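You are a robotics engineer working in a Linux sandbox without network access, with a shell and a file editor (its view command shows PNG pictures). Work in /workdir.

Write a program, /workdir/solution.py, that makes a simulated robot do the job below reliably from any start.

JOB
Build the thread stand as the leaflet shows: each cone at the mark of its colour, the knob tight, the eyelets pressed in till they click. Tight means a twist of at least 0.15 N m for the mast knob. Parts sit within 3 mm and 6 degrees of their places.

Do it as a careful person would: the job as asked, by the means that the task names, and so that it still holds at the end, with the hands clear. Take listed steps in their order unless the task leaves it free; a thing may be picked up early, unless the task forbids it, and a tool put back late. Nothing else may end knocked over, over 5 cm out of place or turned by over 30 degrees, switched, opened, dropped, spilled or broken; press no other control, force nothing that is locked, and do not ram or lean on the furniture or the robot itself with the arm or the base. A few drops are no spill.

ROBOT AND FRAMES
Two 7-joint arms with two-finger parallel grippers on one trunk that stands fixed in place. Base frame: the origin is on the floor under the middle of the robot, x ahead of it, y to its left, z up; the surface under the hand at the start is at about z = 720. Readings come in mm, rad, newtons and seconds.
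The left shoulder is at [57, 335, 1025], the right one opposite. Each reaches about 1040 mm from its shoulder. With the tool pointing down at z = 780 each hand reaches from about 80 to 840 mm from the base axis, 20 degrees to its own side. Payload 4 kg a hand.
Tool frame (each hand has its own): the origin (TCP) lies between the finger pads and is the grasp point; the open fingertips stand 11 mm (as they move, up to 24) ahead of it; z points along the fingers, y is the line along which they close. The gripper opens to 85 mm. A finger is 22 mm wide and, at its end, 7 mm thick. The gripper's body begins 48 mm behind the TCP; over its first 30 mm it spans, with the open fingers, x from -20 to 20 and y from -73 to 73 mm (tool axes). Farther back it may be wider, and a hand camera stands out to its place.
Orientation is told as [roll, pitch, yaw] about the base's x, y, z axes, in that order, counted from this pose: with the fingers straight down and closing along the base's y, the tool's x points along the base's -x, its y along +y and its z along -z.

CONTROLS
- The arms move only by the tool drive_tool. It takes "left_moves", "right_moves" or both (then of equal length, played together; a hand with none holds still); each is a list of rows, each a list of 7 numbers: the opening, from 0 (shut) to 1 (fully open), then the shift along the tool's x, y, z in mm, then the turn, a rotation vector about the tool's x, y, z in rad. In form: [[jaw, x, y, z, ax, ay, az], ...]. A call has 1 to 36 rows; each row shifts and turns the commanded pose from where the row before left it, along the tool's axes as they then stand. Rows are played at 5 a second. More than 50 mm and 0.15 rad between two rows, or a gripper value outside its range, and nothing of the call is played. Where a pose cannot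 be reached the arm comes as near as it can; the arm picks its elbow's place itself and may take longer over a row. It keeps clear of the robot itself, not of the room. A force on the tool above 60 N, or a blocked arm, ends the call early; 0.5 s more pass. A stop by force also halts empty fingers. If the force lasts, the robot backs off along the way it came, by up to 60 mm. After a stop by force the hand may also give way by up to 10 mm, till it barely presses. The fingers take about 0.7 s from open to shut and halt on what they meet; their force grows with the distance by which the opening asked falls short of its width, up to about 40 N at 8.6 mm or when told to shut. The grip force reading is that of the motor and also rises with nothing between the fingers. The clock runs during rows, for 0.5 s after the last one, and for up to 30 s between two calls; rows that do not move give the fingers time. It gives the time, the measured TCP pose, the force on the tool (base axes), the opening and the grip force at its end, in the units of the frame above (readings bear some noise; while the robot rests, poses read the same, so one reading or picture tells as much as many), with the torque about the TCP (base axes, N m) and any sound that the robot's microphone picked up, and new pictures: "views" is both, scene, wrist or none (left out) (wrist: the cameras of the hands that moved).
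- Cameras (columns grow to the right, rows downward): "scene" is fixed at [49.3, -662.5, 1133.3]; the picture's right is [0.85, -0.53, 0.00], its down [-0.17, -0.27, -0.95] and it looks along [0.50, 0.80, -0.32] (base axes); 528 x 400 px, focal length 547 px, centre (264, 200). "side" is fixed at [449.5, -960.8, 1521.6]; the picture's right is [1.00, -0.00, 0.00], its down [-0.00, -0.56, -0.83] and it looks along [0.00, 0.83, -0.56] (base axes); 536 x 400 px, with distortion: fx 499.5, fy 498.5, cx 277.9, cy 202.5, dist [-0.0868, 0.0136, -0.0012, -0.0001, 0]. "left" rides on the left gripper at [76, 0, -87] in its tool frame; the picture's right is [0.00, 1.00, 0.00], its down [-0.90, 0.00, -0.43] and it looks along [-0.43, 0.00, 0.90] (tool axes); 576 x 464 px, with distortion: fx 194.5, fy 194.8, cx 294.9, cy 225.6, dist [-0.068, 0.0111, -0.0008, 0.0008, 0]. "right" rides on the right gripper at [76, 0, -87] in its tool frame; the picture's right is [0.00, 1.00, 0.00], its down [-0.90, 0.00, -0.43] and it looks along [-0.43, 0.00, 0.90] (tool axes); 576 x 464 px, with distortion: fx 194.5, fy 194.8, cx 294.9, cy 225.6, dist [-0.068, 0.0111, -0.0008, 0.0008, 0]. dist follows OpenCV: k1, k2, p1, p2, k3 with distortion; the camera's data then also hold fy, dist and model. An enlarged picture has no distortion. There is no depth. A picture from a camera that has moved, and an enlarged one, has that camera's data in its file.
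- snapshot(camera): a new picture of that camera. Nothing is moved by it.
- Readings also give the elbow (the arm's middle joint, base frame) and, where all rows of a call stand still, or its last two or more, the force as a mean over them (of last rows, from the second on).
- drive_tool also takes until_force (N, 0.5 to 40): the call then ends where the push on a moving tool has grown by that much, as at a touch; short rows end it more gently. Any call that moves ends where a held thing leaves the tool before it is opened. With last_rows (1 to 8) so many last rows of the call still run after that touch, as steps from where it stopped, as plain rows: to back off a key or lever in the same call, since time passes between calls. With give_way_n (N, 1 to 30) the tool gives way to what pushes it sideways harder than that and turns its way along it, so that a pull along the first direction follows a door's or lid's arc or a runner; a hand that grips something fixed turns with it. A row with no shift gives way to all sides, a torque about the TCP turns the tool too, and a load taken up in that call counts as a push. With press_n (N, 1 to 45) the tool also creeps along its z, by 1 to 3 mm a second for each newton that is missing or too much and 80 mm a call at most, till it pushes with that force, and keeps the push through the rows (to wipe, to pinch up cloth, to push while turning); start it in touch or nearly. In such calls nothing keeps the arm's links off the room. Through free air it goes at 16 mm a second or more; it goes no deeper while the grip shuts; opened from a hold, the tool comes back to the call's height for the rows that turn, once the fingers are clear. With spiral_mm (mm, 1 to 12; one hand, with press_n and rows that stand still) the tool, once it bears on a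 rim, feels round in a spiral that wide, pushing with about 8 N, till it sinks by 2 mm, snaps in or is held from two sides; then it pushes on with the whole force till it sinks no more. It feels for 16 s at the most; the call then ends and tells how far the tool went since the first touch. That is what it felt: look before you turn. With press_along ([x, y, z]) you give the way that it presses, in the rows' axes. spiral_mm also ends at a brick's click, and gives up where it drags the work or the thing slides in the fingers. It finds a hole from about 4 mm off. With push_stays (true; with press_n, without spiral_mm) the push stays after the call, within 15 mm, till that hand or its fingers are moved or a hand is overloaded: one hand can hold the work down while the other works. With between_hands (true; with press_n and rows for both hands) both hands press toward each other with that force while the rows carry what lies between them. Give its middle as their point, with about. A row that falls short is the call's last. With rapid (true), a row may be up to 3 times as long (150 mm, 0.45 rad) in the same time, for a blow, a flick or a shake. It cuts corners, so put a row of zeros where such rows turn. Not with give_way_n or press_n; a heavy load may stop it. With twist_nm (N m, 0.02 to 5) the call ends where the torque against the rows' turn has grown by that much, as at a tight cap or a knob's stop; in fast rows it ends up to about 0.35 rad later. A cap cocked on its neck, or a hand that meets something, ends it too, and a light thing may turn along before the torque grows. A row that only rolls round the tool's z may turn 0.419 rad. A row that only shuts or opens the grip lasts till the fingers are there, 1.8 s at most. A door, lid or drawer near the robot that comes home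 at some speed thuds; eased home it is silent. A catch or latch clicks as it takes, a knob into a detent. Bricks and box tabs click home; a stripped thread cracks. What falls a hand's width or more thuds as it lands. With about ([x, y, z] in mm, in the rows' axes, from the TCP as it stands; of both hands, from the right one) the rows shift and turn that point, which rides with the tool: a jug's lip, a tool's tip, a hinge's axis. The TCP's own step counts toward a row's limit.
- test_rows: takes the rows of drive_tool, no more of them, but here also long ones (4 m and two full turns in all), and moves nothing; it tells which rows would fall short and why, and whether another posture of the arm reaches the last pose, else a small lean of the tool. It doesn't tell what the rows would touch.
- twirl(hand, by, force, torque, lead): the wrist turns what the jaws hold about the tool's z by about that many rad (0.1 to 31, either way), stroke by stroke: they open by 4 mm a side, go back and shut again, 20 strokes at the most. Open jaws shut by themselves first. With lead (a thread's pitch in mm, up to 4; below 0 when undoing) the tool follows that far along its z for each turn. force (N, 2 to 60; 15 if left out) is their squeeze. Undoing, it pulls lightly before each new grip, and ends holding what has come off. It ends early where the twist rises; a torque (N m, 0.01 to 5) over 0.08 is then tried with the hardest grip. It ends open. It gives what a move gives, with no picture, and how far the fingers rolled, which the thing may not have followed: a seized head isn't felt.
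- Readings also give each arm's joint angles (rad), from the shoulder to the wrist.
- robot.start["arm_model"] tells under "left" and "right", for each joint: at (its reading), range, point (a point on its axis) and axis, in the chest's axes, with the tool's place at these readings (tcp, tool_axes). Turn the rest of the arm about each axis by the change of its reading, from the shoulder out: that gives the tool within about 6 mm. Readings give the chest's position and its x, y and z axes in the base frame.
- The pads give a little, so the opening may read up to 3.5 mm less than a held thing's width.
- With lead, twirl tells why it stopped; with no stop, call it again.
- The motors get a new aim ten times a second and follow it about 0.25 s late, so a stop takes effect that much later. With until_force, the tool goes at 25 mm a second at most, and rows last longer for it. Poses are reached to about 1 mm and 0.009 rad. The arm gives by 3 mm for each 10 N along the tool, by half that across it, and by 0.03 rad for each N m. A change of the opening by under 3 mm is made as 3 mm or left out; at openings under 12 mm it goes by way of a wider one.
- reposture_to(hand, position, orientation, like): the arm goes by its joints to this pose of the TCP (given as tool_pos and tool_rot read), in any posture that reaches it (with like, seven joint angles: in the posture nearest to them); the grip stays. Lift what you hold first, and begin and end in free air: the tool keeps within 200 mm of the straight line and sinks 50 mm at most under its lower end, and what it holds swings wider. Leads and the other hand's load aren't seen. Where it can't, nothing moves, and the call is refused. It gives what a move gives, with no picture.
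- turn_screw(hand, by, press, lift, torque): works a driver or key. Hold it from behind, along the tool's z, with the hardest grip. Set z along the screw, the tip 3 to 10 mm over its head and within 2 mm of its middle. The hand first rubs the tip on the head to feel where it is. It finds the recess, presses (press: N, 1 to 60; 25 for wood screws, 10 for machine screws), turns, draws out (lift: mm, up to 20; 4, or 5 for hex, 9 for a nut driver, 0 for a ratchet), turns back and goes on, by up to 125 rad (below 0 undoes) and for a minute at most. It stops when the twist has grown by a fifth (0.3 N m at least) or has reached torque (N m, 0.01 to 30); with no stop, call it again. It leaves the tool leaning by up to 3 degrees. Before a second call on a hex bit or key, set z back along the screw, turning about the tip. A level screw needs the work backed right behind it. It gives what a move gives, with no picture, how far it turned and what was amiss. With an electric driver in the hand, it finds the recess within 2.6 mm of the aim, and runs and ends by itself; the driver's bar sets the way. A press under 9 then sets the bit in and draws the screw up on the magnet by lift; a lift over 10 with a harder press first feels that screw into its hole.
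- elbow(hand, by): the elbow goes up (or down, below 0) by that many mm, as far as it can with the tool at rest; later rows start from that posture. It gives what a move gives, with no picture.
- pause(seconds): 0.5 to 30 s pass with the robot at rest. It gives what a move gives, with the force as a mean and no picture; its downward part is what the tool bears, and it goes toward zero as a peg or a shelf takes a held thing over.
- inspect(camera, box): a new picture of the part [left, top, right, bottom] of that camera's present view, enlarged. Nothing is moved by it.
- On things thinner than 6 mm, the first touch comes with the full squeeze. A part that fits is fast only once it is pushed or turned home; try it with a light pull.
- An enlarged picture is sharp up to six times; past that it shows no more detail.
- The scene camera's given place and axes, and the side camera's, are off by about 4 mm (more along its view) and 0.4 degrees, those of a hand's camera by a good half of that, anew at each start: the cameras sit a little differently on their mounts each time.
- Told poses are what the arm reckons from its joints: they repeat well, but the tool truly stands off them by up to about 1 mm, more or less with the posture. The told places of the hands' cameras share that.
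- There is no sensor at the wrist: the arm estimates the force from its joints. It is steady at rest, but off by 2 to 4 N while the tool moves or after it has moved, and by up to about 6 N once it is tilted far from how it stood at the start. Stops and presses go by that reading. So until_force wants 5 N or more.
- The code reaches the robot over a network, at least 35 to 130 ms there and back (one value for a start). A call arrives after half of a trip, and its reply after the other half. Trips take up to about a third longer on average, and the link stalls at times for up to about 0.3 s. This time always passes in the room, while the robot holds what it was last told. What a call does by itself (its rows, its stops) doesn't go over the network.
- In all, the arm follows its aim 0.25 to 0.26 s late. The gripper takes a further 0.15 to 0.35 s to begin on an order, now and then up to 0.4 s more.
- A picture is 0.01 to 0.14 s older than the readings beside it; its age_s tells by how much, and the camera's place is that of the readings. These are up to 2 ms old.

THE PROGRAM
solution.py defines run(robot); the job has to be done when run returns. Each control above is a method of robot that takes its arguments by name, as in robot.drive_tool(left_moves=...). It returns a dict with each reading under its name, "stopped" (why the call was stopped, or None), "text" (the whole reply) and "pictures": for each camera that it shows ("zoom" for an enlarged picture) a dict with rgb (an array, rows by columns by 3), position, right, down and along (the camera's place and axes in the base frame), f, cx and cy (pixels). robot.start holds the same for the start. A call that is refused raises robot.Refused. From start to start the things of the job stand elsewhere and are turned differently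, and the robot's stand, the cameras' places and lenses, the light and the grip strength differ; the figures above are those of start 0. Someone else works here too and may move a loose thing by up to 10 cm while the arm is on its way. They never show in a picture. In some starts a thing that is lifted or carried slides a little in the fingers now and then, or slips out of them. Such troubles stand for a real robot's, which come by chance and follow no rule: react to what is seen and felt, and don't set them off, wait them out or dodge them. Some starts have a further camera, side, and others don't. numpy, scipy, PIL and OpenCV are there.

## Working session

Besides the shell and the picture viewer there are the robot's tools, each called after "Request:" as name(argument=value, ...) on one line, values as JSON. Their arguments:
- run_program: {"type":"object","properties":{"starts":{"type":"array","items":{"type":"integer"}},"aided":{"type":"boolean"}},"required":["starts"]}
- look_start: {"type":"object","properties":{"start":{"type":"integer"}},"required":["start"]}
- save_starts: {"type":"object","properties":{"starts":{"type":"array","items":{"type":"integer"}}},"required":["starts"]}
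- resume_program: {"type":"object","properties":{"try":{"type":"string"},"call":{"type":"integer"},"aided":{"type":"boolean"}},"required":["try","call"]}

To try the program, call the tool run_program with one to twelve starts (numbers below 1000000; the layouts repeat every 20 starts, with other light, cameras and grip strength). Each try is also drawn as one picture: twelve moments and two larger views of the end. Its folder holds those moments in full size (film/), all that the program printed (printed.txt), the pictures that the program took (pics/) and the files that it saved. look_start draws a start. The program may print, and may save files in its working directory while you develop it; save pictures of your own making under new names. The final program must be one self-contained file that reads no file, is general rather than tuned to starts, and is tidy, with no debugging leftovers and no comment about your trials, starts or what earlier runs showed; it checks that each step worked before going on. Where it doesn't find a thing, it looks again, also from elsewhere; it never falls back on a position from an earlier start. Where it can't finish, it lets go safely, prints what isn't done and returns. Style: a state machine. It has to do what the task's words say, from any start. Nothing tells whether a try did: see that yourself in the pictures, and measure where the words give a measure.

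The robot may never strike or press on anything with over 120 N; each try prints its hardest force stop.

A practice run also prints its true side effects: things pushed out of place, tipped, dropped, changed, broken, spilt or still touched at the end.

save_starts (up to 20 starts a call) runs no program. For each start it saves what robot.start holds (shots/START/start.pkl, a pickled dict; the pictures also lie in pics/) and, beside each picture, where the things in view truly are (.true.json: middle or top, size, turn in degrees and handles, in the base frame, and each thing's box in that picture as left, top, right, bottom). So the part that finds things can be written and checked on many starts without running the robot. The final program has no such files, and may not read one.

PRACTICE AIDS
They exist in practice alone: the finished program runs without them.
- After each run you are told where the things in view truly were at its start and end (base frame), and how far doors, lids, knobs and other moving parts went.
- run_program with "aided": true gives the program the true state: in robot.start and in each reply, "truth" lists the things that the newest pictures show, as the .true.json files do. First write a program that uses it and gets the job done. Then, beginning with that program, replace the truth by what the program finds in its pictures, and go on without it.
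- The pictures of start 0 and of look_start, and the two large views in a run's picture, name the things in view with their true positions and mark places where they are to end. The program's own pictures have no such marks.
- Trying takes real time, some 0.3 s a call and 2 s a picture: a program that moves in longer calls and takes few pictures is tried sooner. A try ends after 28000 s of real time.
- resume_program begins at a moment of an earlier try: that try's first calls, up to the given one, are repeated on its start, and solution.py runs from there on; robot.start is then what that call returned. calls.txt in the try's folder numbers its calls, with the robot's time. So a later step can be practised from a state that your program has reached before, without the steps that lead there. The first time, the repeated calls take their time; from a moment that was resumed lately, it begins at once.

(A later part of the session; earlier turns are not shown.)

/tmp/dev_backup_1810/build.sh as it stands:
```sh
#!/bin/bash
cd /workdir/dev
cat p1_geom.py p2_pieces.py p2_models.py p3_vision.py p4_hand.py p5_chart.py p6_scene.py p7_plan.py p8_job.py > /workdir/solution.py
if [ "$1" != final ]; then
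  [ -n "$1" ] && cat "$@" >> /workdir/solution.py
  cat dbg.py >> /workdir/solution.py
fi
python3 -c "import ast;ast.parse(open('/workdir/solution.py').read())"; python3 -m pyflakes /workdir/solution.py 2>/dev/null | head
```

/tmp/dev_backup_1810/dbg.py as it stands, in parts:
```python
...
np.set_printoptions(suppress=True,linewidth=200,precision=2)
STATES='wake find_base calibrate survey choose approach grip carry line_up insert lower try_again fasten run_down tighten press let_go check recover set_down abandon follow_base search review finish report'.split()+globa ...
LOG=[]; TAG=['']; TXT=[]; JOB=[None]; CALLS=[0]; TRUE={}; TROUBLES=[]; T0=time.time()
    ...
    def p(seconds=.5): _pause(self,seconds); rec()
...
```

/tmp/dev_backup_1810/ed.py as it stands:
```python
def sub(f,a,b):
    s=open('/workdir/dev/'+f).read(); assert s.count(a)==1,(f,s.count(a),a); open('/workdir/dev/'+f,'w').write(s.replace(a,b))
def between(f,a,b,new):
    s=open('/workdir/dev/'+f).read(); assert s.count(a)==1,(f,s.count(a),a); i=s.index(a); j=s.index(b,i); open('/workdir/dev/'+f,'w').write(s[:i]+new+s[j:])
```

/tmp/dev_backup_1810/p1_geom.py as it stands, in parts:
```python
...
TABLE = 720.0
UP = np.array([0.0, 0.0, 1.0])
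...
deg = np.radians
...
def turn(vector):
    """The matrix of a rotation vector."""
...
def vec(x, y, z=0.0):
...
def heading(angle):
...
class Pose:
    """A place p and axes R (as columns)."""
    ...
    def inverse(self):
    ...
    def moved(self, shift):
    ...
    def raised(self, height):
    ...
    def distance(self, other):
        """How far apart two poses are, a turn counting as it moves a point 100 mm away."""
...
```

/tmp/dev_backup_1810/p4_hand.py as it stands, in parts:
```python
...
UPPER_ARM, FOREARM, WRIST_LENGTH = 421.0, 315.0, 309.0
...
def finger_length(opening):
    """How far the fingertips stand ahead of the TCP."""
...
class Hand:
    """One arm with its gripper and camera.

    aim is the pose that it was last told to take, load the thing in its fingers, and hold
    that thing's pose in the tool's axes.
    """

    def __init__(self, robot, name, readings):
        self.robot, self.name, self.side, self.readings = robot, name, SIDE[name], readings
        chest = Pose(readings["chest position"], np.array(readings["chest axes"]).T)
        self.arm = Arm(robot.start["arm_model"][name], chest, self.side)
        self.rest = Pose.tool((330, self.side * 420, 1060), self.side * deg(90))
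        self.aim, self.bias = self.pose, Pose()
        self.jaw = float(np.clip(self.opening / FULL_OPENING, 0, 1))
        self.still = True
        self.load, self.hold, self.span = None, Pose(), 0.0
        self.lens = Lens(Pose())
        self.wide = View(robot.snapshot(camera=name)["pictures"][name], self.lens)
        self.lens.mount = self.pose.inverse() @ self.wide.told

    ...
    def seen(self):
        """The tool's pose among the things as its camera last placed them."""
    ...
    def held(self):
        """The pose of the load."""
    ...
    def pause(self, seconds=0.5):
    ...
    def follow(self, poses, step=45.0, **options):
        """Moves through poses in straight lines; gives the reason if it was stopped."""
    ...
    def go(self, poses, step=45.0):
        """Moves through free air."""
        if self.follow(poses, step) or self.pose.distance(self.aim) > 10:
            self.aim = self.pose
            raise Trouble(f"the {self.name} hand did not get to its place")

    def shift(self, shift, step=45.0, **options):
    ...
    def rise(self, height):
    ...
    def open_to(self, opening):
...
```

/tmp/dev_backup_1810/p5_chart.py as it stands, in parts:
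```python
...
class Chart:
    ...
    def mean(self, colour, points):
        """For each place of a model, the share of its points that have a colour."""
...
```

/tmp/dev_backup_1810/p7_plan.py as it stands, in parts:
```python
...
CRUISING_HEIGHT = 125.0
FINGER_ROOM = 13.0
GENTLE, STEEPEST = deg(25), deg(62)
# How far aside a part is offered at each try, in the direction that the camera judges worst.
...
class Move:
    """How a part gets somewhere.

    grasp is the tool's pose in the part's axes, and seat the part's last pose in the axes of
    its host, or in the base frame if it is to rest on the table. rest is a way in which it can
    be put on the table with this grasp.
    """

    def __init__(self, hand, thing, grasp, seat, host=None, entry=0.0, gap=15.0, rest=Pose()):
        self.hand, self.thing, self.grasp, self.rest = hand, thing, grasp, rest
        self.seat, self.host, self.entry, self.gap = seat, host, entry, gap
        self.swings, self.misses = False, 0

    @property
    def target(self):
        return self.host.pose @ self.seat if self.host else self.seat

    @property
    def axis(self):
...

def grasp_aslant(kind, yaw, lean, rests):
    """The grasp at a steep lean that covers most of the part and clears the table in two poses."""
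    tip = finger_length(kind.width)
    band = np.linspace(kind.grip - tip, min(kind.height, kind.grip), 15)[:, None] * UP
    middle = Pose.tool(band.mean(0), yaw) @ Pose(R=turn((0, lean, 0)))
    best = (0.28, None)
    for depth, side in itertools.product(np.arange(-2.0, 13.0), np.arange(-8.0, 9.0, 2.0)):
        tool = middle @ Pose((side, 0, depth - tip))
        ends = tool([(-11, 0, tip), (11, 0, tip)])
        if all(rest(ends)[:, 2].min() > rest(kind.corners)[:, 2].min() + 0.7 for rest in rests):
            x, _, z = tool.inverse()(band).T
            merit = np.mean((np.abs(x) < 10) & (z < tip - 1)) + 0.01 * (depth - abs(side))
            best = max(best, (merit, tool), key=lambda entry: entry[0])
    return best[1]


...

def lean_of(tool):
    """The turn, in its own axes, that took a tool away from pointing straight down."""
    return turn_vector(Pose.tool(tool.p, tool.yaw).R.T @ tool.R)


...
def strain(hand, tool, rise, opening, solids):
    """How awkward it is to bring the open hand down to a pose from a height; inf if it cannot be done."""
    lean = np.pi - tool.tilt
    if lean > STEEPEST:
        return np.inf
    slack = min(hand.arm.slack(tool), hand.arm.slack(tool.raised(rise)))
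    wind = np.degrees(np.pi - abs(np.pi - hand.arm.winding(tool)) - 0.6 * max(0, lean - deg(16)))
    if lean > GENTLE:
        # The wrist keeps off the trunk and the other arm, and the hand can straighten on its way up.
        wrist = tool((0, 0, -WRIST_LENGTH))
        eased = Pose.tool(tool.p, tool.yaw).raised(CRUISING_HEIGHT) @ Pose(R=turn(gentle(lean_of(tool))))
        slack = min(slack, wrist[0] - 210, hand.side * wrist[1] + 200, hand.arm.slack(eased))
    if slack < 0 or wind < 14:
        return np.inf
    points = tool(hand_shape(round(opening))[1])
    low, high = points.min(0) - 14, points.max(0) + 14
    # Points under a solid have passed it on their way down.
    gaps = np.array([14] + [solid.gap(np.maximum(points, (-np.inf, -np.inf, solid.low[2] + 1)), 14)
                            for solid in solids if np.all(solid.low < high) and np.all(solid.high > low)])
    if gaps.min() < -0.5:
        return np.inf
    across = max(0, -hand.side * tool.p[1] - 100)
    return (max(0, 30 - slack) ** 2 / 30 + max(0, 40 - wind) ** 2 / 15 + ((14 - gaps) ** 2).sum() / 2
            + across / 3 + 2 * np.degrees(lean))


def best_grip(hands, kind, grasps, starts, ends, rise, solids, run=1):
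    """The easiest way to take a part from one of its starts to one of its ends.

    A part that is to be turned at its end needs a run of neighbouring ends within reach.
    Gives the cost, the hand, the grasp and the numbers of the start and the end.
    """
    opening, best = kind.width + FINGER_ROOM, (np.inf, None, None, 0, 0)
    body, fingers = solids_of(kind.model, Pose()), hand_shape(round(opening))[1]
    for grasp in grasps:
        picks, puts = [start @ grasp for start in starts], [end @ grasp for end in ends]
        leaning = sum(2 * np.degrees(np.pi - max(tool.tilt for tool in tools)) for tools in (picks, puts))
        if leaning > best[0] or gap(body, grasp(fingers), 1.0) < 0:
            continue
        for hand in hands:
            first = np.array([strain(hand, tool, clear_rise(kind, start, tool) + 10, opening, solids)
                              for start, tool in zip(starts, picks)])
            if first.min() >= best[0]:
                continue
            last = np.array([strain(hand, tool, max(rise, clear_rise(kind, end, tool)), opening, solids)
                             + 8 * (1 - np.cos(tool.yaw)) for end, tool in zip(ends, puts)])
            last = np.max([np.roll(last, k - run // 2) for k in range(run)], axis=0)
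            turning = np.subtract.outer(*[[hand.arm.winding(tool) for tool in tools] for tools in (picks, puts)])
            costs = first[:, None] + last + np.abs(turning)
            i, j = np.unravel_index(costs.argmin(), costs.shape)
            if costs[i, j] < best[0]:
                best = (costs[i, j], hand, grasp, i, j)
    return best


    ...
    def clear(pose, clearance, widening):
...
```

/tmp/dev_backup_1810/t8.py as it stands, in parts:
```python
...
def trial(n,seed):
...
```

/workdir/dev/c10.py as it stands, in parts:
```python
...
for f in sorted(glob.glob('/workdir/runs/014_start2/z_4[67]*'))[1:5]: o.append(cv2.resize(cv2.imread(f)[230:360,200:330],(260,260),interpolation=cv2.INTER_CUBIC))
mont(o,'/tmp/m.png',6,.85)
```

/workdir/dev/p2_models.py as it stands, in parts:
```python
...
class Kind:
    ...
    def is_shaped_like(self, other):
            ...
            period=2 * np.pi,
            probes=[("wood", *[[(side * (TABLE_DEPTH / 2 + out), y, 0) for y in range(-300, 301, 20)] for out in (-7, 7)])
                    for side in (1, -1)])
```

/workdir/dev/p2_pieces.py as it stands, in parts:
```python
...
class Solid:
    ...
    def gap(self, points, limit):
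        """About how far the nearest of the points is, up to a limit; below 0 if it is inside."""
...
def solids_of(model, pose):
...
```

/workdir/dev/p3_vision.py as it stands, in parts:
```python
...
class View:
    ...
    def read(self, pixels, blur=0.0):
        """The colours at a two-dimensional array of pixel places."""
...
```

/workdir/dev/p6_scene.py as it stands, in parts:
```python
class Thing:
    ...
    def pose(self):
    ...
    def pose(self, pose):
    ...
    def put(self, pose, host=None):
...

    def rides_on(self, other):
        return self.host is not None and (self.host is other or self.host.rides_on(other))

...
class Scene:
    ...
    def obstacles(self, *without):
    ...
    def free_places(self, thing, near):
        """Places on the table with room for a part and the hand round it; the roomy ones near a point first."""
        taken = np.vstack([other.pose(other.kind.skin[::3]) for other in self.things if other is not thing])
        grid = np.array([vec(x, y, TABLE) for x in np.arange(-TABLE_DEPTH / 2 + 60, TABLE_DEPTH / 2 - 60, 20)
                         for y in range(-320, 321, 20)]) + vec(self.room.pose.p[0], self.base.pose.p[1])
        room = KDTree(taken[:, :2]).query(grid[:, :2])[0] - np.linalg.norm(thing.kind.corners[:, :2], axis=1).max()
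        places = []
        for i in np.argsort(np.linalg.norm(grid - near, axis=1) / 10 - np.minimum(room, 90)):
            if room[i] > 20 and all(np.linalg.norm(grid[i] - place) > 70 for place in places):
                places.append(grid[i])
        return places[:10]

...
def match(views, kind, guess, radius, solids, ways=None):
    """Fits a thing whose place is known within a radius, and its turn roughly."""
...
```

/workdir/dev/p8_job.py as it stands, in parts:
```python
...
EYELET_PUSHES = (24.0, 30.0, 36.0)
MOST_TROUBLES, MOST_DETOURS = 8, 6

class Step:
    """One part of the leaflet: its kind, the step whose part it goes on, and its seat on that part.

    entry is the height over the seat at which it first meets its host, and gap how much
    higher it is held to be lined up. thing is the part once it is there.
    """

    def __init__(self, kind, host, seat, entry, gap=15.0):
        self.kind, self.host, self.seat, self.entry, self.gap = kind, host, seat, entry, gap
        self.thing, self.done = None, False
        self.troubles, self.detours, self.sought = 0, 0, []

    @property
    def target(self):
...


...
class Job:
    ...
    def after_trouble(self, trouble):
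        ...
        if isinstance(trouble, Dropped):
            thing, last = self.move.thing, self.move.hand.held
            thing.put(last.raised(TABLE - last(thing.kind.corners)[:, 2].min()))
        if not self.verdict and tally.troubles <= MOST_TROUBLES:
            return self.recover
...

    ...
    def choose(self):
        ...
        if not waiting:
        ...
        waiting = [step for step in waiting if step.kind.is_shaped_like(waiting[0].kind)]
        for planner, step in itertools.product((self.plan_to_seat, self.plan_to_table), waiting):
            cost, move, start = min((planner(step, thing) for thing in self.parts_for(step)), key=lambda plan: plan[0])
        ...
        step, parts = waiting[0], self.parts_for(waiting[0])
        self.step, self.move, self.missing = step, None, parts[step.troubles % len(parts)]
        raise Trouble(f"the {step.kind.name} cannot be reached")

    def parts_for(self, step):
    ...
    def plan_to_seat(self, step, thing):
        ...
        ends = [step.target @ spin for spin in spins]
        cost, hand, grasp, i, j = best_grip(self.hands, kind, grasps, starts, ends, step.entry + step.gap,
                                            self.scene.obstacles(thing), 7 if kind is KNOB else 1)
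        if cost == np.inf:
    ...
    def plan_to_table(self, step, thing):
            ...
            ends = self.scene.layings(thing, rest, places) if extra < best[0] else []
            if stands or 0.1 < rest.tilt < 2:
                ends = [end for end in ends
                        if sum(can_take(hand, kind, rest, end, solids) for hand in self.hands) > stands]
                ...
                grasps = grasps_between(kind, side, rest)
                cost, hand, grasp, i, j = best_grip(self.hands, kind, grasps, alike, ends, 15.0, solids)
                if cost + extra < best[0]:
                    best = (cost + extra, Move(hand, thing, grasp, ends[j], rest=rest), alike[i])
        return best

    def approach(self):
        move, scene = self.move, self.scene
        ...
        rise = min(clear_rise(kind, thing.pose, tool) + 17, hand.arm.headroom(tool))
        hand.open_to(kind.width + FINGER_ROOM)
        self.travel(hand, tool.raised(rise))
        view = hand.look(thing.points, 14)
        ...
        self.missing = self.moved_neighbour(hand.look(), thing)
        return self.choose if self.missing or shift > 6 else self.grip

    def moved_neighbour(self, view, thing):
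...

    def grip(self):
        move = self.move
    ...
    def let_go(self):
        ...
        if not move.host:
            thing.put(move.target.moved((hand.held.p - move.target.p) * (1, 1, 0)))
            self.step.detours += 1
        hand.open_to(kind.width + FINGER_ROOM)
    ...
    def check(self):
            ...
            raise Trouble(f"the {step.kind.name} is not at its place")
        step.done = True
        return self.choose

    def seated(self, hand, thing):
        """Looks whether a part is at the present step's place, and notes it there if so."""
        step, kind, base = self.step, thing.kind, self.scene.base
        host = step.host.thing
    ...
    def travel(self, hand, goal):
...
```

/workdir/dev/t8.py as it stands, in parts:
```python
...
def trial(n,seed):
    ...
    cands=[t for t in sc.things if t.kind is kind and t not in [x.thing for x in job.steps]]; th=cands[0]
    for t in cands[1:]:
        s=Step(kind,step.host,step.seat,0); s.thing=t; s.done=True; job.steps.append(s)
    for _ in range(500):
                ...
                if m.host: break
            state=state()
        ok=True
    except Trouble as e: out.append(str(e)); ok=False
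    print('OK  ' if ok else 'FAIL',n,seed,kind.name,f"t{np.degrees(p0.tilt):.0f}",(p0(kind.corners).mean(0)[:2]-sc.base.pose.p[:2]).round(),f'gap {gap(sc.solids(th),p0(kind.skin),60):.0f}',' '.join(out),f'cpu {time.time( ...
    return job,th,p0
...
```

```bash
cd /workdir/dev; python3 - <<'EOF'
exec(open('ed.py').read())
# 3 balks
sub('p4_hand.py','''    aim is the pose that it was last told to take, load the thing in its fingers, and hold
    that thing's pose in the tool's axes.
''','''    aim is the pose that it was last told to take, load the thing in its fingers, and hold
    that thing's pose in the tool's axes. balks are the poses at which the present step went wrong.
''')
sub('p4_hand.py','''        self.still = True
        self.load, self.hold''','''        self.still, self.balks = True, []
        self.load, self.hold''')
sub('p4_hand.py','''        if self.follow(poses, step) or self.pose.distance(self.aim) > 10:
''','''        stopped = self.follow(poses, step)
        if not stopped and self.pose.distance(self.aim) > 10:
            self.pause()
        if stopped or self.pose.distance(self.aim) > 10:
''')
sub('p7_plan.py','''    across = max(0, -hand.side * tool.p[1] - 100)
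    return (max(0, 30 - slack) ** 2 / 30 + max(0, 40 - wind) ** 2 / 15 + ((14 - gaps) ** 2).sum() / 2
            + across / 3 + 2 * np.degrees(lean))
''','''    across = max(0, -hand.side * tool.p[1] - 100)
    balks = sum(balk.raised(tool.p[2] - balk.p[2]).distance(tool) < 40 for balk in hand.balks)
    return (max(0, 30 - slack) ** 2 / 30 + max(0, 40 - wind) ** 2 / 15 + ((14 - gaps) ** 2).sum() / 2
            + across / 3 + astray / 2 + 80 * balks + 2 * np.degrees(lean))
''')
sub('p7_plan.py','''    if lean > GENTLE:
        # The wrist keeps off the trunk and the other arm, and the hand can straighten on its way up.
        wrist = tool((0, 0, -WRIST_LENGTH))
''','''    wrist, astray = tool((0, 0, -WRIST_LENGTH)), 0.0
    if lean > GENTLE:
        # The wrist keeps off the trunk, the other arm and the table's far ends, and can straighten on its way up.
        astray = max(0, abs(wrist[1]) - 380)
''')
sub('p8_job.py','''            thing.put(last.raised(TABLE - last(thing.kind.corners)[:, 2].min()))
''','''            thing.land(last)
        elif self.move:
            self.move.hand.balks.append(self.move.hand.pose)
''')
sub('p6_scene.py','''    def rides_on(self, other):''','''    def land(self, pose):
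        """Notes it on the table, right under a pose."""
        self.put(pose.raised(TABLE - pose(self.kind.corners)[:, 2].min()))

    def rides_on(self, other):''')
sub('p8_job.py','''            thing, last = self.move.thing, self.move.hand.held
            thing.land(last)
''','''            self.move.thing.land(self.move.hand.held)
''')
sub('p8_job.py','''            thing.put(move.target.moved((hand.held.p - move.target.p) * (1, 1, 0)))
''','''            thing.land(Pose(hand.held.p, move.target.R))
''')
sub('p8_job.py','''        step.done = True
        return self.choose

    def seated''','''        step.done = True
        for hand in self.hands:
            hand.balks.clear()
        return self.choose

    def seated''')
sub('p6_scene.py','range(-320, 321, 20)','range(-300, 301, 20)')
# 4 a short fall
between('p7_plan.py','def grasp_aslant','def lean_of','''def fingertips(kind, tool):
    """The height of the lower corner of the fingertips that hold a kind of part."""
    tip = finger_length(kind.width)
    return tool([(-11, 0, tip), (11, 0, tip)])[:, 2].min()


def fall(kind, pose, grasp):
    """How high over a resting pose a part has to be let go for the fingertips to clear the table."""
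    return max(0.0, pose(kind.corners)[:, 2].min() + 0.7 - fingertips(kind, pose @ grasp))


def grasp_aslant(kind, yaw, lean, first, last):
    """The grasp at a steep lean that covers most of a part in two poses. Onto its side, the part may fall a little."""
    tip = finger_length(kind.width)
    band = np.linspace(kind.grip - tip, min(kind.height, kind.grip), 15)[:, None] * UP
    middle = Pose.tool(band.mean(0), yaw) @ Pose(R=turn((0, lean, 0)))
    best = (-np.inf, None)
    for depth, side in itertools.product(np.arange(-2.0, 13.0), np.arange(-8.0, 9.0, 2.0)):
        tool = middle @ Pose((side, 0, depth - tip))
        height = fall(kind, last, tool)
        if not fall(kind, first, tool) and height <= (12 if 0.1 < last.tilt < 2 < first.tilt else 0):
            x, _, z = tool.inverse()(band).T
            merit = np.mean((np.abs(x) < 10) & (z < tip - 1)) + 0.01 * (depth - abs(side))
            if merit > 0.28:
                best = max(best, (merit - height / 4, tool), key=lambda entry: entry[0])
    return best[1]


@functools.lru_cache
def grasps_between(kind, first, last):
    """The grasps that can hold a part in both of two resting poses."""
    grasps = []
    for yaw, lean in itertools.product((0, np.pi), deg(range(-165, 181, 15))):
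        tool = Pose.tool((0, 0, 0), yaw) @ Pose(R=turn((0, lean, 0)))
        if min((first @ tool).tilt, (last @ tool).tilt) > np.pi - STEEPEST:
            grasps.append(grasp_aslant(kind, yaw, lean, first, last))
    return [grasp for grasp in grasps if grasp]


def can_take(hand, kind, rest, pose, solids):
    """Whether a hand could take a resting part with a grasp that brings it nearer to upright, or keeps it so."""
    return any(strain(hand, pose @ grasp, 60.0, kind.width + FINGER_ROOM, solids) < (110 if rest.tilt < 0.1 else 190)
               for better in kind.rests if better.tilt < max(rest.tilt - 0.5, 0.1)
               for grasp in grasps_between(kind, rest, better))


def clear_rise(kind, pose, tool):
    """How far the open hand has to rise from its grip to be over a part."""
    return pose(kind.corners)[:, 2].max() - fingertips(kind, tool) + 5


''')
sub('p7_plan.py','''def best_grip(hands, kind, grasps, starts, ends, rise, solids, run=1):''','''def best_grip(hands, kind, opening, grasps, starts, ends, rise, solids, run=1):''')
sub('p7_plan.py','''    opening, best = kind.width + FINGER_ROOM, (np.inf, None, None, 0, 0)
''','''    best = (np.inf, None, None, 0, 0)
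''')
sub('p7_plan.py','''        picks, puts = [start @ grasp for start in starts], [end @ grasp for end in ends]
''','''        height = fall(kind, ends[0], grasp) if ends[0].tilt > GENTLE else 0.0
        picks, puts = [start @ grasp for start in starts], [(end @ grasp).raised(height) for end in ends]
''')
sub('p7_plan.py','''            costs = first[:, None] + last + np.abs(turning)
''','''            costs = first[:, None] + last + np.abs(turning) + 10 * height
''')
sub('p7_plan.py','''FINGER_ROOM = 13.0
''','''# How much wider than a part the fingers open for it, and how much where it lies close to another thing.
FINGER_ROOM, TIGHT_ROOM = 13.0, 5.0
''')
sub('p8_job.py','''    higher it is held to be lined up. thing is the part once it is there.
''','''    higher it is held to be lined up. thing is the part once it is there, and opening that of
    the fingers when they come for it.
''')
sub('p8_job.py','''        self.thing, self.done = None, False
        self.troubles''','''        self.thing, self.done, self.opening = None, False, kind.width + FINGER_ROOM
        self.troubles''')
sub('p8_job.py','''        self.step, self.move, self.missing = step, None, parts[step.troubles % len(parts)]
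''','''        self.step, self.move, self.missing = step, None, parts[step.troubles % len(parts)]
        step.opening = step.kind.width + TIGHT_ROOM
''')
sub('p8_job.py','''best_grip(self.hands, kind, grasps, starts, ends, step.entry + step.gap,
                                            self.scene''','''best_grip(self.hands, kind, step.opening, grasps, starts, ends,
                                            step.entry + step.gap, self.scene''')
sub('p8_job.py','''            if stands or 0.1 < rest.tilt < 2:
''','''            if stands or rest.tilt > 0.1:
''')
sub('p8_job.py','''                cost, hand, grasp, i, j = best_grip(self.hands, kind, grasps, alike, ends, 15.0, solids)
                if cost + extra < best[0]:
                    best = (cost + extra, Move(hand, thing, grasp, ends[j], rest=rest), alike[i])
''','''                cost, hand, grasp, i, j = best_grip(self.hands, kind, step.opening, grasps, alike, ends, 15.0, solids)
                if cost + extra < best[0]:
                    height = fall(kind, rest, grasp)
                    move = Move(hand, thing, grasp, ends[j].raised(height), rest=rest.raised(height))
                    best = (cost + extra, move, alike[i])
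''')
sub('p8_job.py','''        hand.open_to(kind.width + FINGER_ROOM)
        self.travel(hand, tool.raised(rise))''','''        hand.open_to(self.step.opening)
        self.travel(hand, tool.raised(rise))''')
sub('t8.py','''    except Trouble as e: out.append(str(e)); ok=False
''','''    except Trouble as e: out.append(str(e)); ok=False
''')
sub('t8.py','''            state=state()
''','''            try: state=state()
            except Trouble as e:
                if 'reached' not in str(e) or 'tight' in out: raise
                out.append('tight'); job.missing=None; state=job.choose
''')
EOF
./build.sh final; (python3 t8.py 0 50 > /tmp/t8a.txt 2>&1 & python3 t8.py 50 100 > /tmp/t8b.txt 2>&1; wait); cat /tmp/t8a.txt /tmp/t8b.txt | grep -c OK; cat /tmp/t8a.txt /tmp/t8b.txt | grep -E "FAIL|tight|t180|Error|line"
```

```text
88
OK   0 0 blue cone t180 [  2. 242.] gap 60 l[60, 25]T95 l[35, 60]T0 l[8, 8] cpu 4
OK   7 1 cone holder t180 [  84. -220.] gap 6 l[0, 0]T180 l[45, 39]T96 l[36, 60]T0 l[0, 0] cpu 12
OK   1 3 red cone t180 [ 63. 210.] gap 25 l[0, 0] cpu 0
FAIL 16 8 knob t90 [  15. -138.] gap 4 tight the knob cannot be reached cpu 11
OK   11 10 blue cone t180 [-57. 177.] gap 37 l[60, 25]T95 l[35, 60]T0 l[0, 0] cpu 4
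OK   18 11 cone holder t180 [-111. -248.] gap 8 r[30, 54]T96 l[51, 45]T0 l[0, 0] cpu 8
OK   12 13 red cone t180 [ 65. 158.] gap 23 l[0, 0] cpu 0
OK   2 20 blue cone t180 [ 34. 198.] gap 50 l[60, 25]T95 l[35, 60]T0 l[0, 0] cpu 3
FAIL 9 21 cone holder t96 [ -46. -219.] gap 6 tight the cone holder cannot be reached cpu 24
OK   16 22 yellow cone t180 [-74. 141.] gap 10 l[0, 0] cpu 0
OK   3 23 red cone t180 [103. 252.] gap 18 l[0, 0] cpu 0
FAIL 5 29 eyelet t90 [ -96. -156.] gap 2 tight the eyelet cannot be reached cpu 21
OK   0 31 cone holder t180 [ -89. -314.] gap 14 r[45, 39]T96 r[36, 60]T0 l[0, 0] cpu 3
OK   7 32 yellow cone t180 [ 47. 182.] gap 39 l[0, 0] cpu 0
OK   14 33 red cone t180 [ 68. 191.] gap 20 l[0, 0] cpu 0
FAIL 15 36 threaded mast t90 [  77. -129.] gap 7 tight the threaded mast cannot be reached cpu 2
OK   18 42 yellow cone t180 [ 83. 145.] gap 7 l[0, 0] cpu 0
OK   5 43 red cone t180 [ 16. 147.] gap 7 l[0, 0] cpu 0
FAIL 12 44 lower mast t90 [  40. -170.] gap 2 tight the lower mast cannot be reached cpu 3
FAIL 0 48 knob t90 [ -22. -147.] gap 10 tight the knob cannot be reached cpu 9
OK   15 50 blue cone t180 [ -1. 208.] gap 60 l[60, 25]T95 l[35, 60]T0 l[0, 0] cpu 3
OK   2 51 cone holder t180 [-153. -173.] gap 9 r[0, 0]T180 l[45, 39]T96 l[36, 60]T0 r[0, 0] cpu 7
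OK   9 52 yellow cone t180 [ 31. 167.] gap 27 l[0, 0] cpu 0
FAIL 3 54 lower mast t90 [-62. -47.] gap 6 tight the lower mast cannot be reached cpu 3
FAIL 11 58 knob t90 [ 122. -233.] gap 5 tight the knob cannot be reached cpu 7
OK   13 61 cone holder t180 [-101.  -97.] gap 39 r[45, 39]T96 r[36, 60]T0 r[0, 0] cpu 3
OK   0 62 yellow cone t180 [-73. 157.] gap 22 l[0, 0] cpu 0
FAIL 9 69 eyelet t90 [ -25. -128.] gap 1 tight the eyelet cannot be reached cpu 24
OK   11 72 yellow cone t180 [ 61. 178.] gap 26 l[0, 0] cpu 0
OK   18 73 red cone t180 [-42. 189.] gap 41 l[0, 0] cpu 0
FAIL 5 74 lower mast t90 [ -12. -131.] gap 1 tight the lower mast cannot be reached cpu 4
OK   8 80 blue cone t180 [-78. 139.] gap 24 l[60, 25]T95 l[35, 60]T0 l[0, 0] cpu 4
OK   9 83 red cone t180 [168. 297.] gap 56 l[0, 0] cpu 0
FAIL 10 86 threaded mast t90 [  63. -187.] gap 6 tight the threaded mast cannot be reached cpu 3
FAIL 19 90 blue cone t95 [-64. 132.] gap 5 tight the blue cone cannot be reached cpu 6
OK   15 98 knob t180 [ -17. -147.] gap 10 r[15, 15]T180 r[30, 60]T90 l[60, 30]T0 l[16, 15] cpu 15
OK   2 99 eyelet t90 [ -61. -107.] gap 6 tight l[15, 15]T90 l[30, 60]T0 r[0, 0] cpu 20
```

```bash
cd /workdir/runs; for d in 00[6-9]* 01[0-6]* 019*; do n=$(grep -c "carry:" $d/log.txt 2>/dev/null); echo "$d carries $n: $(grep -E -B6 'left the (tool|fingers)' $d/log.txt 2>/dev/null | grep -E '^\[[0-9]+ [0-9]+s\] (carry|grip|line_up|insert|lower|lift)|left the tool' | cut -c1-48 | tr '\n' ';' | cut -c1-330)"; done
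```

```text
006_start0 carries : 
006_start1 carries : 
006_start3 carries : 
006_start4 carries : 
007_start10 carries : 
007_start11 carries : 
007_start12 carries : 
007_start13 carries : 
007_start15 carries : 
007_start16 carries : 
007_start2 carries : 
007_start5 carries : 
007_start6 carries : 
007_start7 carries : 
007_start8 carries : 
007_start9 carries : 
008_start14 carries : 
008_start17 carries : 
008_start18 carries : 
008_start19 carries : 
009_start0 carries 5: 
010_start0 carries 2: 
011_start0 carries 4: [194 279s] grip:lower mast ;[201 288s] carry:lower mast w 12.0 F [-0.2 -0.2 ;[202 288s]   STOP stopped in row 8 (right hand):;<run_path>.GiveUp: stopped in row 8 (right hand);
011_start2 carries 8: 
012_start2 carries 4: 
013_start2 carries 3: [528 774s] grip:eyelet ;[539 786s] carry:eyelet w 15.3 F [ 2.8  0.2 -0.1;[540 786s]   STOP stopped in row 4 (right hand):;<run_path>.GiveUp: stopped in row 4 (right hand);
014_start2 carries 2: 
015_start0 carries 21: [553 743s] grip:coupler ;
015_start10 carries 15: [498 769s]   STOP stopped in row 12 (right hand);
015_start15 carries 0: 
015_start3 carries 15: 
016_start0 carries 20: [338 504s] grip:red cone ;[345 513s]   STOP stopped in row 8 (left hand): ;[387 578s] grip:blue cone ;[394 590s] carry:blue cone w 43.5 F [-0.1 -1.2 -;[395 590s]   STOP stopped in row 7 (left hand): ;
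016_start10 carries 17: 
016_start16 carries 17: 
016_start3 carries 12: [248 414s] grip:red cone ;[257 427s] carry:red cone w 43.3 F [ 2.1 -0.8 -1;[258 427s]   STOP stopped in row 4 (left hand): ;
019_start201 carries 17: 
019_start226 carries 17: 
019_start252 carries 17: 
019_start275 carries 17: 
```

```bash
cd /workdir/runs; python3 - <<'EOF'
import re,glob,numpy as np
for d in sorted(glob.glob('01[569]*')):
    out=[];c=None
    for l in open(d+'/log.txt'):
        m=re.match(r'\[(\d+) (\d+)s\] (carry|insert):(.*?) w ([\d.]+) .*hold \[(.*?)\]',l)
        if not m: continue
        h=np.array(m.group(6).split(),float)
        if m.group(3)=='carry': c=h
        elif c is not None:
            if abs(h[2]-c[2])>1.8: out.append(f"{m.group(4)}@{m.group(2)}:{h[2]-c[2]:.1f}")
            c=None
    print(d,out)
EOF
```

```text
015_start0 ['coupler@830:2.9']
015_start10 []
015_start15 []
015_start3 ['coupler@715:2.4']
016_start0 []
016_start10 ['lower mast@525:16.1']
016_start16 []
016_start3 []
019_start201 []
019_start226 []
019_start252 []
019_start275 []
```

```bash
cd /workdir/dev; python3 - <<'EOF'
exec(open('ed.py').read())
# the tight opening goes again
sub('p7_plan.py','''def best_grip(hands, kind, opening, grasps,''','''def best_grip(hands, kind, grasps,''')
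sub('p7_plan.py','''    best = (np.inf, None, None, 0, 0)
''','''    opening, best = kind.width + FINGER_ROOM, (np.inf, None, None, 0, 0)
''')
sub('p7_plan.py','''# How much wider than a part the fingers open for it, and how much where it lies close to another thing.
FINGER_ROOM, TIGHT_ROOM = 13.0, 5.0
''','''FINGER_ROOM = 13.0
''')
sub('p8_job.py','''    higher it is held to be lined up. thing is the part once it is there, and opening that of
    the fingers when they come for it.
''','''    higher it is held to be lined up. thing is the part once it is there.
''')
sub('p8_job.py','''        self.thing, self.done, self.opening = None, False, kind.width + FINGER_ROOM
''','''        self.thing, self.done = None, False
''')
sub('p8_job.py','''        step.opening = step.kind.width + TIGHT_ROOM
''','')
sub('p8_job.py','''best_grip(self.hands, kind, step.opening, grasps, starts, ends,
                                            step.entry + step.gap, self.scene''','''best_grip(self.hands, kind, grasps, starts, ends, step.entry + step.gap,
                                            self.scene''')
sub('p8_job.py','''best_grip(self.hands, kind, step.opening, grasps, alike''','''best_grip(self.hands, kind, grasps, alike''')
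sub('p8_job.py','''        hand.open_to(self.step.opening)
''','''        hand.open_to(0 if move.drags else kind.width + FINGER_ROOM)
''')
# drag
sub('p7_plan.py','''    be put on the table with this grasp.
    """

    def __init__(self, hand, thing, grasp, seat, host=None, entry=0.0, gap=15.0, rest=Pose()):
        self.hand, self.thing, self.grasp, self.rest = hand, thing, grasp, rest
''','''    be put on the table with this grasp. A move that drags has the shut fingertips on top of the part.
    """

    def __init__(self, hand, thing, grasp, seat, host=None, entry=0.0, gap=15.0, rest=Pose(), drags=False):
        self.hand, self.thing, self.grasp, self.rest, self.drags = hand, thing, grasp, rest, drags
''')
sub('p8_job.py','''(self.plan_to_seat, self.plan_to_table), waiting''','''(self.plan_to_seat, self.plan_to_table, self.plan_to_drag), waiting''')
sub('p8_job.py','''    def approach(self):''','''    def plan_to_drag(self, step, thing):
        """Like plan_to_seat, for drawing a part away from what it lies too close to."""
        kind, best, skin = thing.kind, (np.inf, None, None), thing.pose(thing.kind.skin)
        if thing.host or step.detours >= MOST_DETOURS:
            return best
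        top = skin[np.argsort(np.linalg.norm((skin - thing.middle)[:, :2], axis=1))[:len(skin) // 3], 2].max()
        solids = self.scene.obstacles(thing)
        others = [solid for solid in solids if solid.high[2] > skin[:, 2].min() + 4]
        for yaw, ahead in itertools.product(np.arange(0, 6.2, deg(15)), (-6, 0, 4, 8)):
            # A round part rolls under the fingertips by half of their way, and must not pass their edge.
            way = heading(yaw) * (26 if kind.period else 2 * (12 - ahead))
            start, end = (gap(others, skin + way * share, 30.0) for share in (0, 1 if kind.period else 0.5))
            for hand, flip, lean in itertools.product(self.hands, (1, -1), (0, 16, 32)) if end > start + 2 else []:
                edge = Pose.tool(vec(*thing.middle[:2], top) + heading(yaw) * (ahead - 11), yaw + np.pi * (flip < 0))
                tool = edge @ Pose(R=turn((0, flip * deg(lean), 0))) @ Pose((-11 * flip, 0, -finger_length(0)))
                cost = 12 * (30 - end) + sum(strain(hand, at, 40.0, 0, solids) for at in (tool, tool.moved(way)))
                if cost < best[0] and (kind.period or not lean):
                    move = Move(hand, thing, thing.pose.inverse() @ tool, thing.pose.moved(way), drags=True)
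                    best = (cost, move, thing.pose)
        return best

    def approach(self):''')
sub('p8_job.py','''        return self.choose if self.missing or shift > 6 else self.grip
''','''        return self.choose if self.missing or shift > 6 else self.drag if move.drags else self.grip
''')
sub('p8_job.py','''    def grip(self):''','''    def drag(self):
        move, hand = self.move, self.move.hand
        tool = move.thing.pose @ move.grasp
        way = [tool.raised(hand.seen.p[2] - tool.p[2]), tool.raised(-5)]
        hand.follow([pose @ hand.bias.inverse() for pose in way], 2.5, until_force=7)
        hand.shift(UP * -2)
        hand.shift((move.target.p - move.thing.pose.p) * (1, 1, 0), 4.0, until_force=25)
        hand.rise(40.0)
        self.step.detours += 1
        self.missing = move.thing
        return self.choose

    def grip(self):''')
sub('p8_job.py','MOST_TROUBLES, MOST_DETOURS = 8, 6','MOST_TROUBLES, MOST_DETOURS = 8, 8')
sub('t8.py','''            try: state=state()
            except Trouble as e:
                if 'reached' not in str(e) or 'tight' in out: raise
                out.append('tight'); job.missing=None; state=job.choose
''','''            if state==job.drag:
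                m=job.move; d=m.target.p-m.thing.pose.p; out.append(f'drag{np.linalg.norm(d):.0f}'); state=state(); job.missing=None
                m.thing.put(m.thing.pose.moved(d*(1 if kind.period else .5)))
            else: state=state()
''')
sub('t8.py','''    for t in cands[1:]:
''','''    for s in job.steps[k+1:]:
        if s.kind is not kind and s.kind.is_shaped_like(kind): s.done=True
    for t in cands[1:]:
''')
sub('dbg.py',"approach grip carry","approach drag grip carry")
EOF
./build.sh final; cat > /tmp/t8s.py <<'EOF'
import sys
A=sys.argv[1:]; sys.argv=['x']; __name__='t'
exec(open('/workdir/dev/t8.py').read().split("if __name__=='__main__':\n  for")[0])
for seed in map(int,A): trial((seed*7+seed//10)%20,seed)
EOF
(python3 /tmp/t8s.py 8 21 29 36 44 48 > /tmp/t8a.txt 2>&1 & python3 /tmp/t8s.py 54 58 69 74 86 90 99 > /tmp/t8b.txt 2>&1; wait); cat /tmp/t8a.txt /tmp/t8b.txt
```

```text
FAIL 16 8 knob t90 [  15. -138.] gap 4 l[0, 0]T90 no clear way for the left hand cpu 9
FAIL 9 21 cone holder t96 [ -46. -219.] gap 6 r[0, 0]T96 drag36 r[21, 21]T96 l[6, 6]T96 l[6, 6]T96 l[6, 6]T96 l[6, 6]T96 l[6, 6]T96 l[6, 6]T96 l[6, 6]T96 l[6, 6]T96 l[6, 6]T96 r[6, 6]T96 l[6, 6]T96 l[6, 6]T96 l[6, 6]T96 l[6, 6]T96 l[6, 6]T96 l[6, 6]T96 l[6, 6]T96 l[6, 6]T96 l[6, 6]T96 l[6, 6]T96 l[6, 6]T96 l[6, 6]T96 the cone holder cannot be reached cpu 100
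OK   5 29 eyelet t90 [ -96. -156.] gap 2 l[0, 0]T90 drag16 l[0, 0]T90 drag36 l[0, 0]T90 l[30, 60]T0 l[0, 0] cpu 35
FAIL 15 36 threaded mast t90 [  77. -129.] gap 7 the threaded mast cannot be reached cpu 2
FAIL 12 44 lower mast t90 [  40. -170.] gap 2 l[0, 0]T90 drag26 the lower mast cannot be reached cpu 5
FAIL 0 48 knob t90 [ -22. -147.] gap 10 the knob cannot be reached cpu 5
OK   3 54 lower mast t90 [-62. -47.] gap 6 r[16, 16]T90 drag26 l[30, 60]T0 l[8, 8] cpu 4
OK   11 58 knob t90 [ 122. -233.] gap 5 r[0, 0]T90 drag36 r[45, 45]T0 l[0, 2] cpu 7
FAIL 9 69 eyelet t90 [ -25. -128.] gap 1 the eyelet cannot be reached cpu 14
OK   5 74 lower mast t90 [ -12. -131.] gap 1 l[16, 16]T90 drag26 l[15, 15]T90 l[30, 60]T0 l[8, 8] cpu 7
FAIL 10 86 threaded mast t90 [  63. -187.] gap 6 r[0, 0]T90 drag26 the threaded mast cannot be reached cpu 4
OK   19 90 blue cone t95 [-64. 132.] gap 5 l[0, 0]T95 drag36 l[35, 60]T0 l[0, 0] cpu 4
OK   2 99 eyelet t90 [ -61. -107.] gap 6 r[0, 0]T90 drag36 l[0, 0]T90 l[30, 60]T0 r[0, 0] cpu 19
```

```bash
cd /workdir/dev; cat > /tmp/t8v.py <<'EOF'
import sys
A=sys.argv[1:]; sys.argv=['x']; __name__='t'
exec(open('/workdir/dev/t8.py').read().split("if __name__=='__main__':\n  for")[0])
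MOST_DETOURS=3
ims=[]
for seed in map(int,A):
    job,th,p0=trial((seed*7+seed//10)%20,seed); sc=job.scene; im=np.full((400,400,3),255,np.uint8); c=p0(th.kind.middle)
    P=lambda q: np.round(np.column_stack([200-(q[:,1]-c[1])*.8,200-(q[:,0]-c[0])*.8])).astype(np.int32)
    for t in sc.things:
        for s in t.solids(): cv2.polylines(im,[cv2.convexHull(P(s.corners))],True,(0,0,255) if t is th else (0,0,0))
    for s in solids_of(th.kind.model,p0): cv2.polylines(im,[cv2.convexHull(P(s.corners))],True,(255,0,0))
    cv2.putText(im,f'{seed} {c.round()} > {th.middle.round()}',(5,15),0,.45,(0,120,0)); ims.append(im)
while len(ims)%4: ims.append(ims[0]*0)
cv2.imwrite('/tmp/m.png',np.vstack([np.hstack(ims[i:i+4]) for i in range(0,len(ims),4)]))
EOF
python3 /tmp/t8v.py 8 21 36 44 48 69 86 | cut -c1-150
```

```text
FAIL 16 8 knob t90 [  15. -138.] gap 4 l[0, 0]T90 no clear way for the left hand cpu 9
FAIL 9 21 cone holder t96 [ -46. -219.] gap 6 r[0, 0]T96 drag36 r[21, 21]T96 l[6, 6]T96 l[6, 6]T96 l[6, 6]T96 l[6, 6]T96 l[6, 6]T96 l[6, 6]T96 l[6, 6]
FAIL 15 36 threaded mast t90 [  77. -129.] gap 7 the threaded mast cannot be reached cpu 2
FAIL 12 44 lower mast t90 [  40. -170.] gap 2 l[0, 0]T90 drag26 the lower mast cannot be reached cpu 7
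FAIL 0 48 knob t90 [ -22. -147.] gap 10 the knob cannot be reached cpu 5
FAIL 9 69 eyelet t90 [ -25. -128.] gap 1 the eyelet cannot be reached cpu 14
FAIL 10 86 threaded mast t90 [  63. -187.] gap 6 r[0, 0]T90 drag26 the threaded mast cannot be reached cpu 3
```

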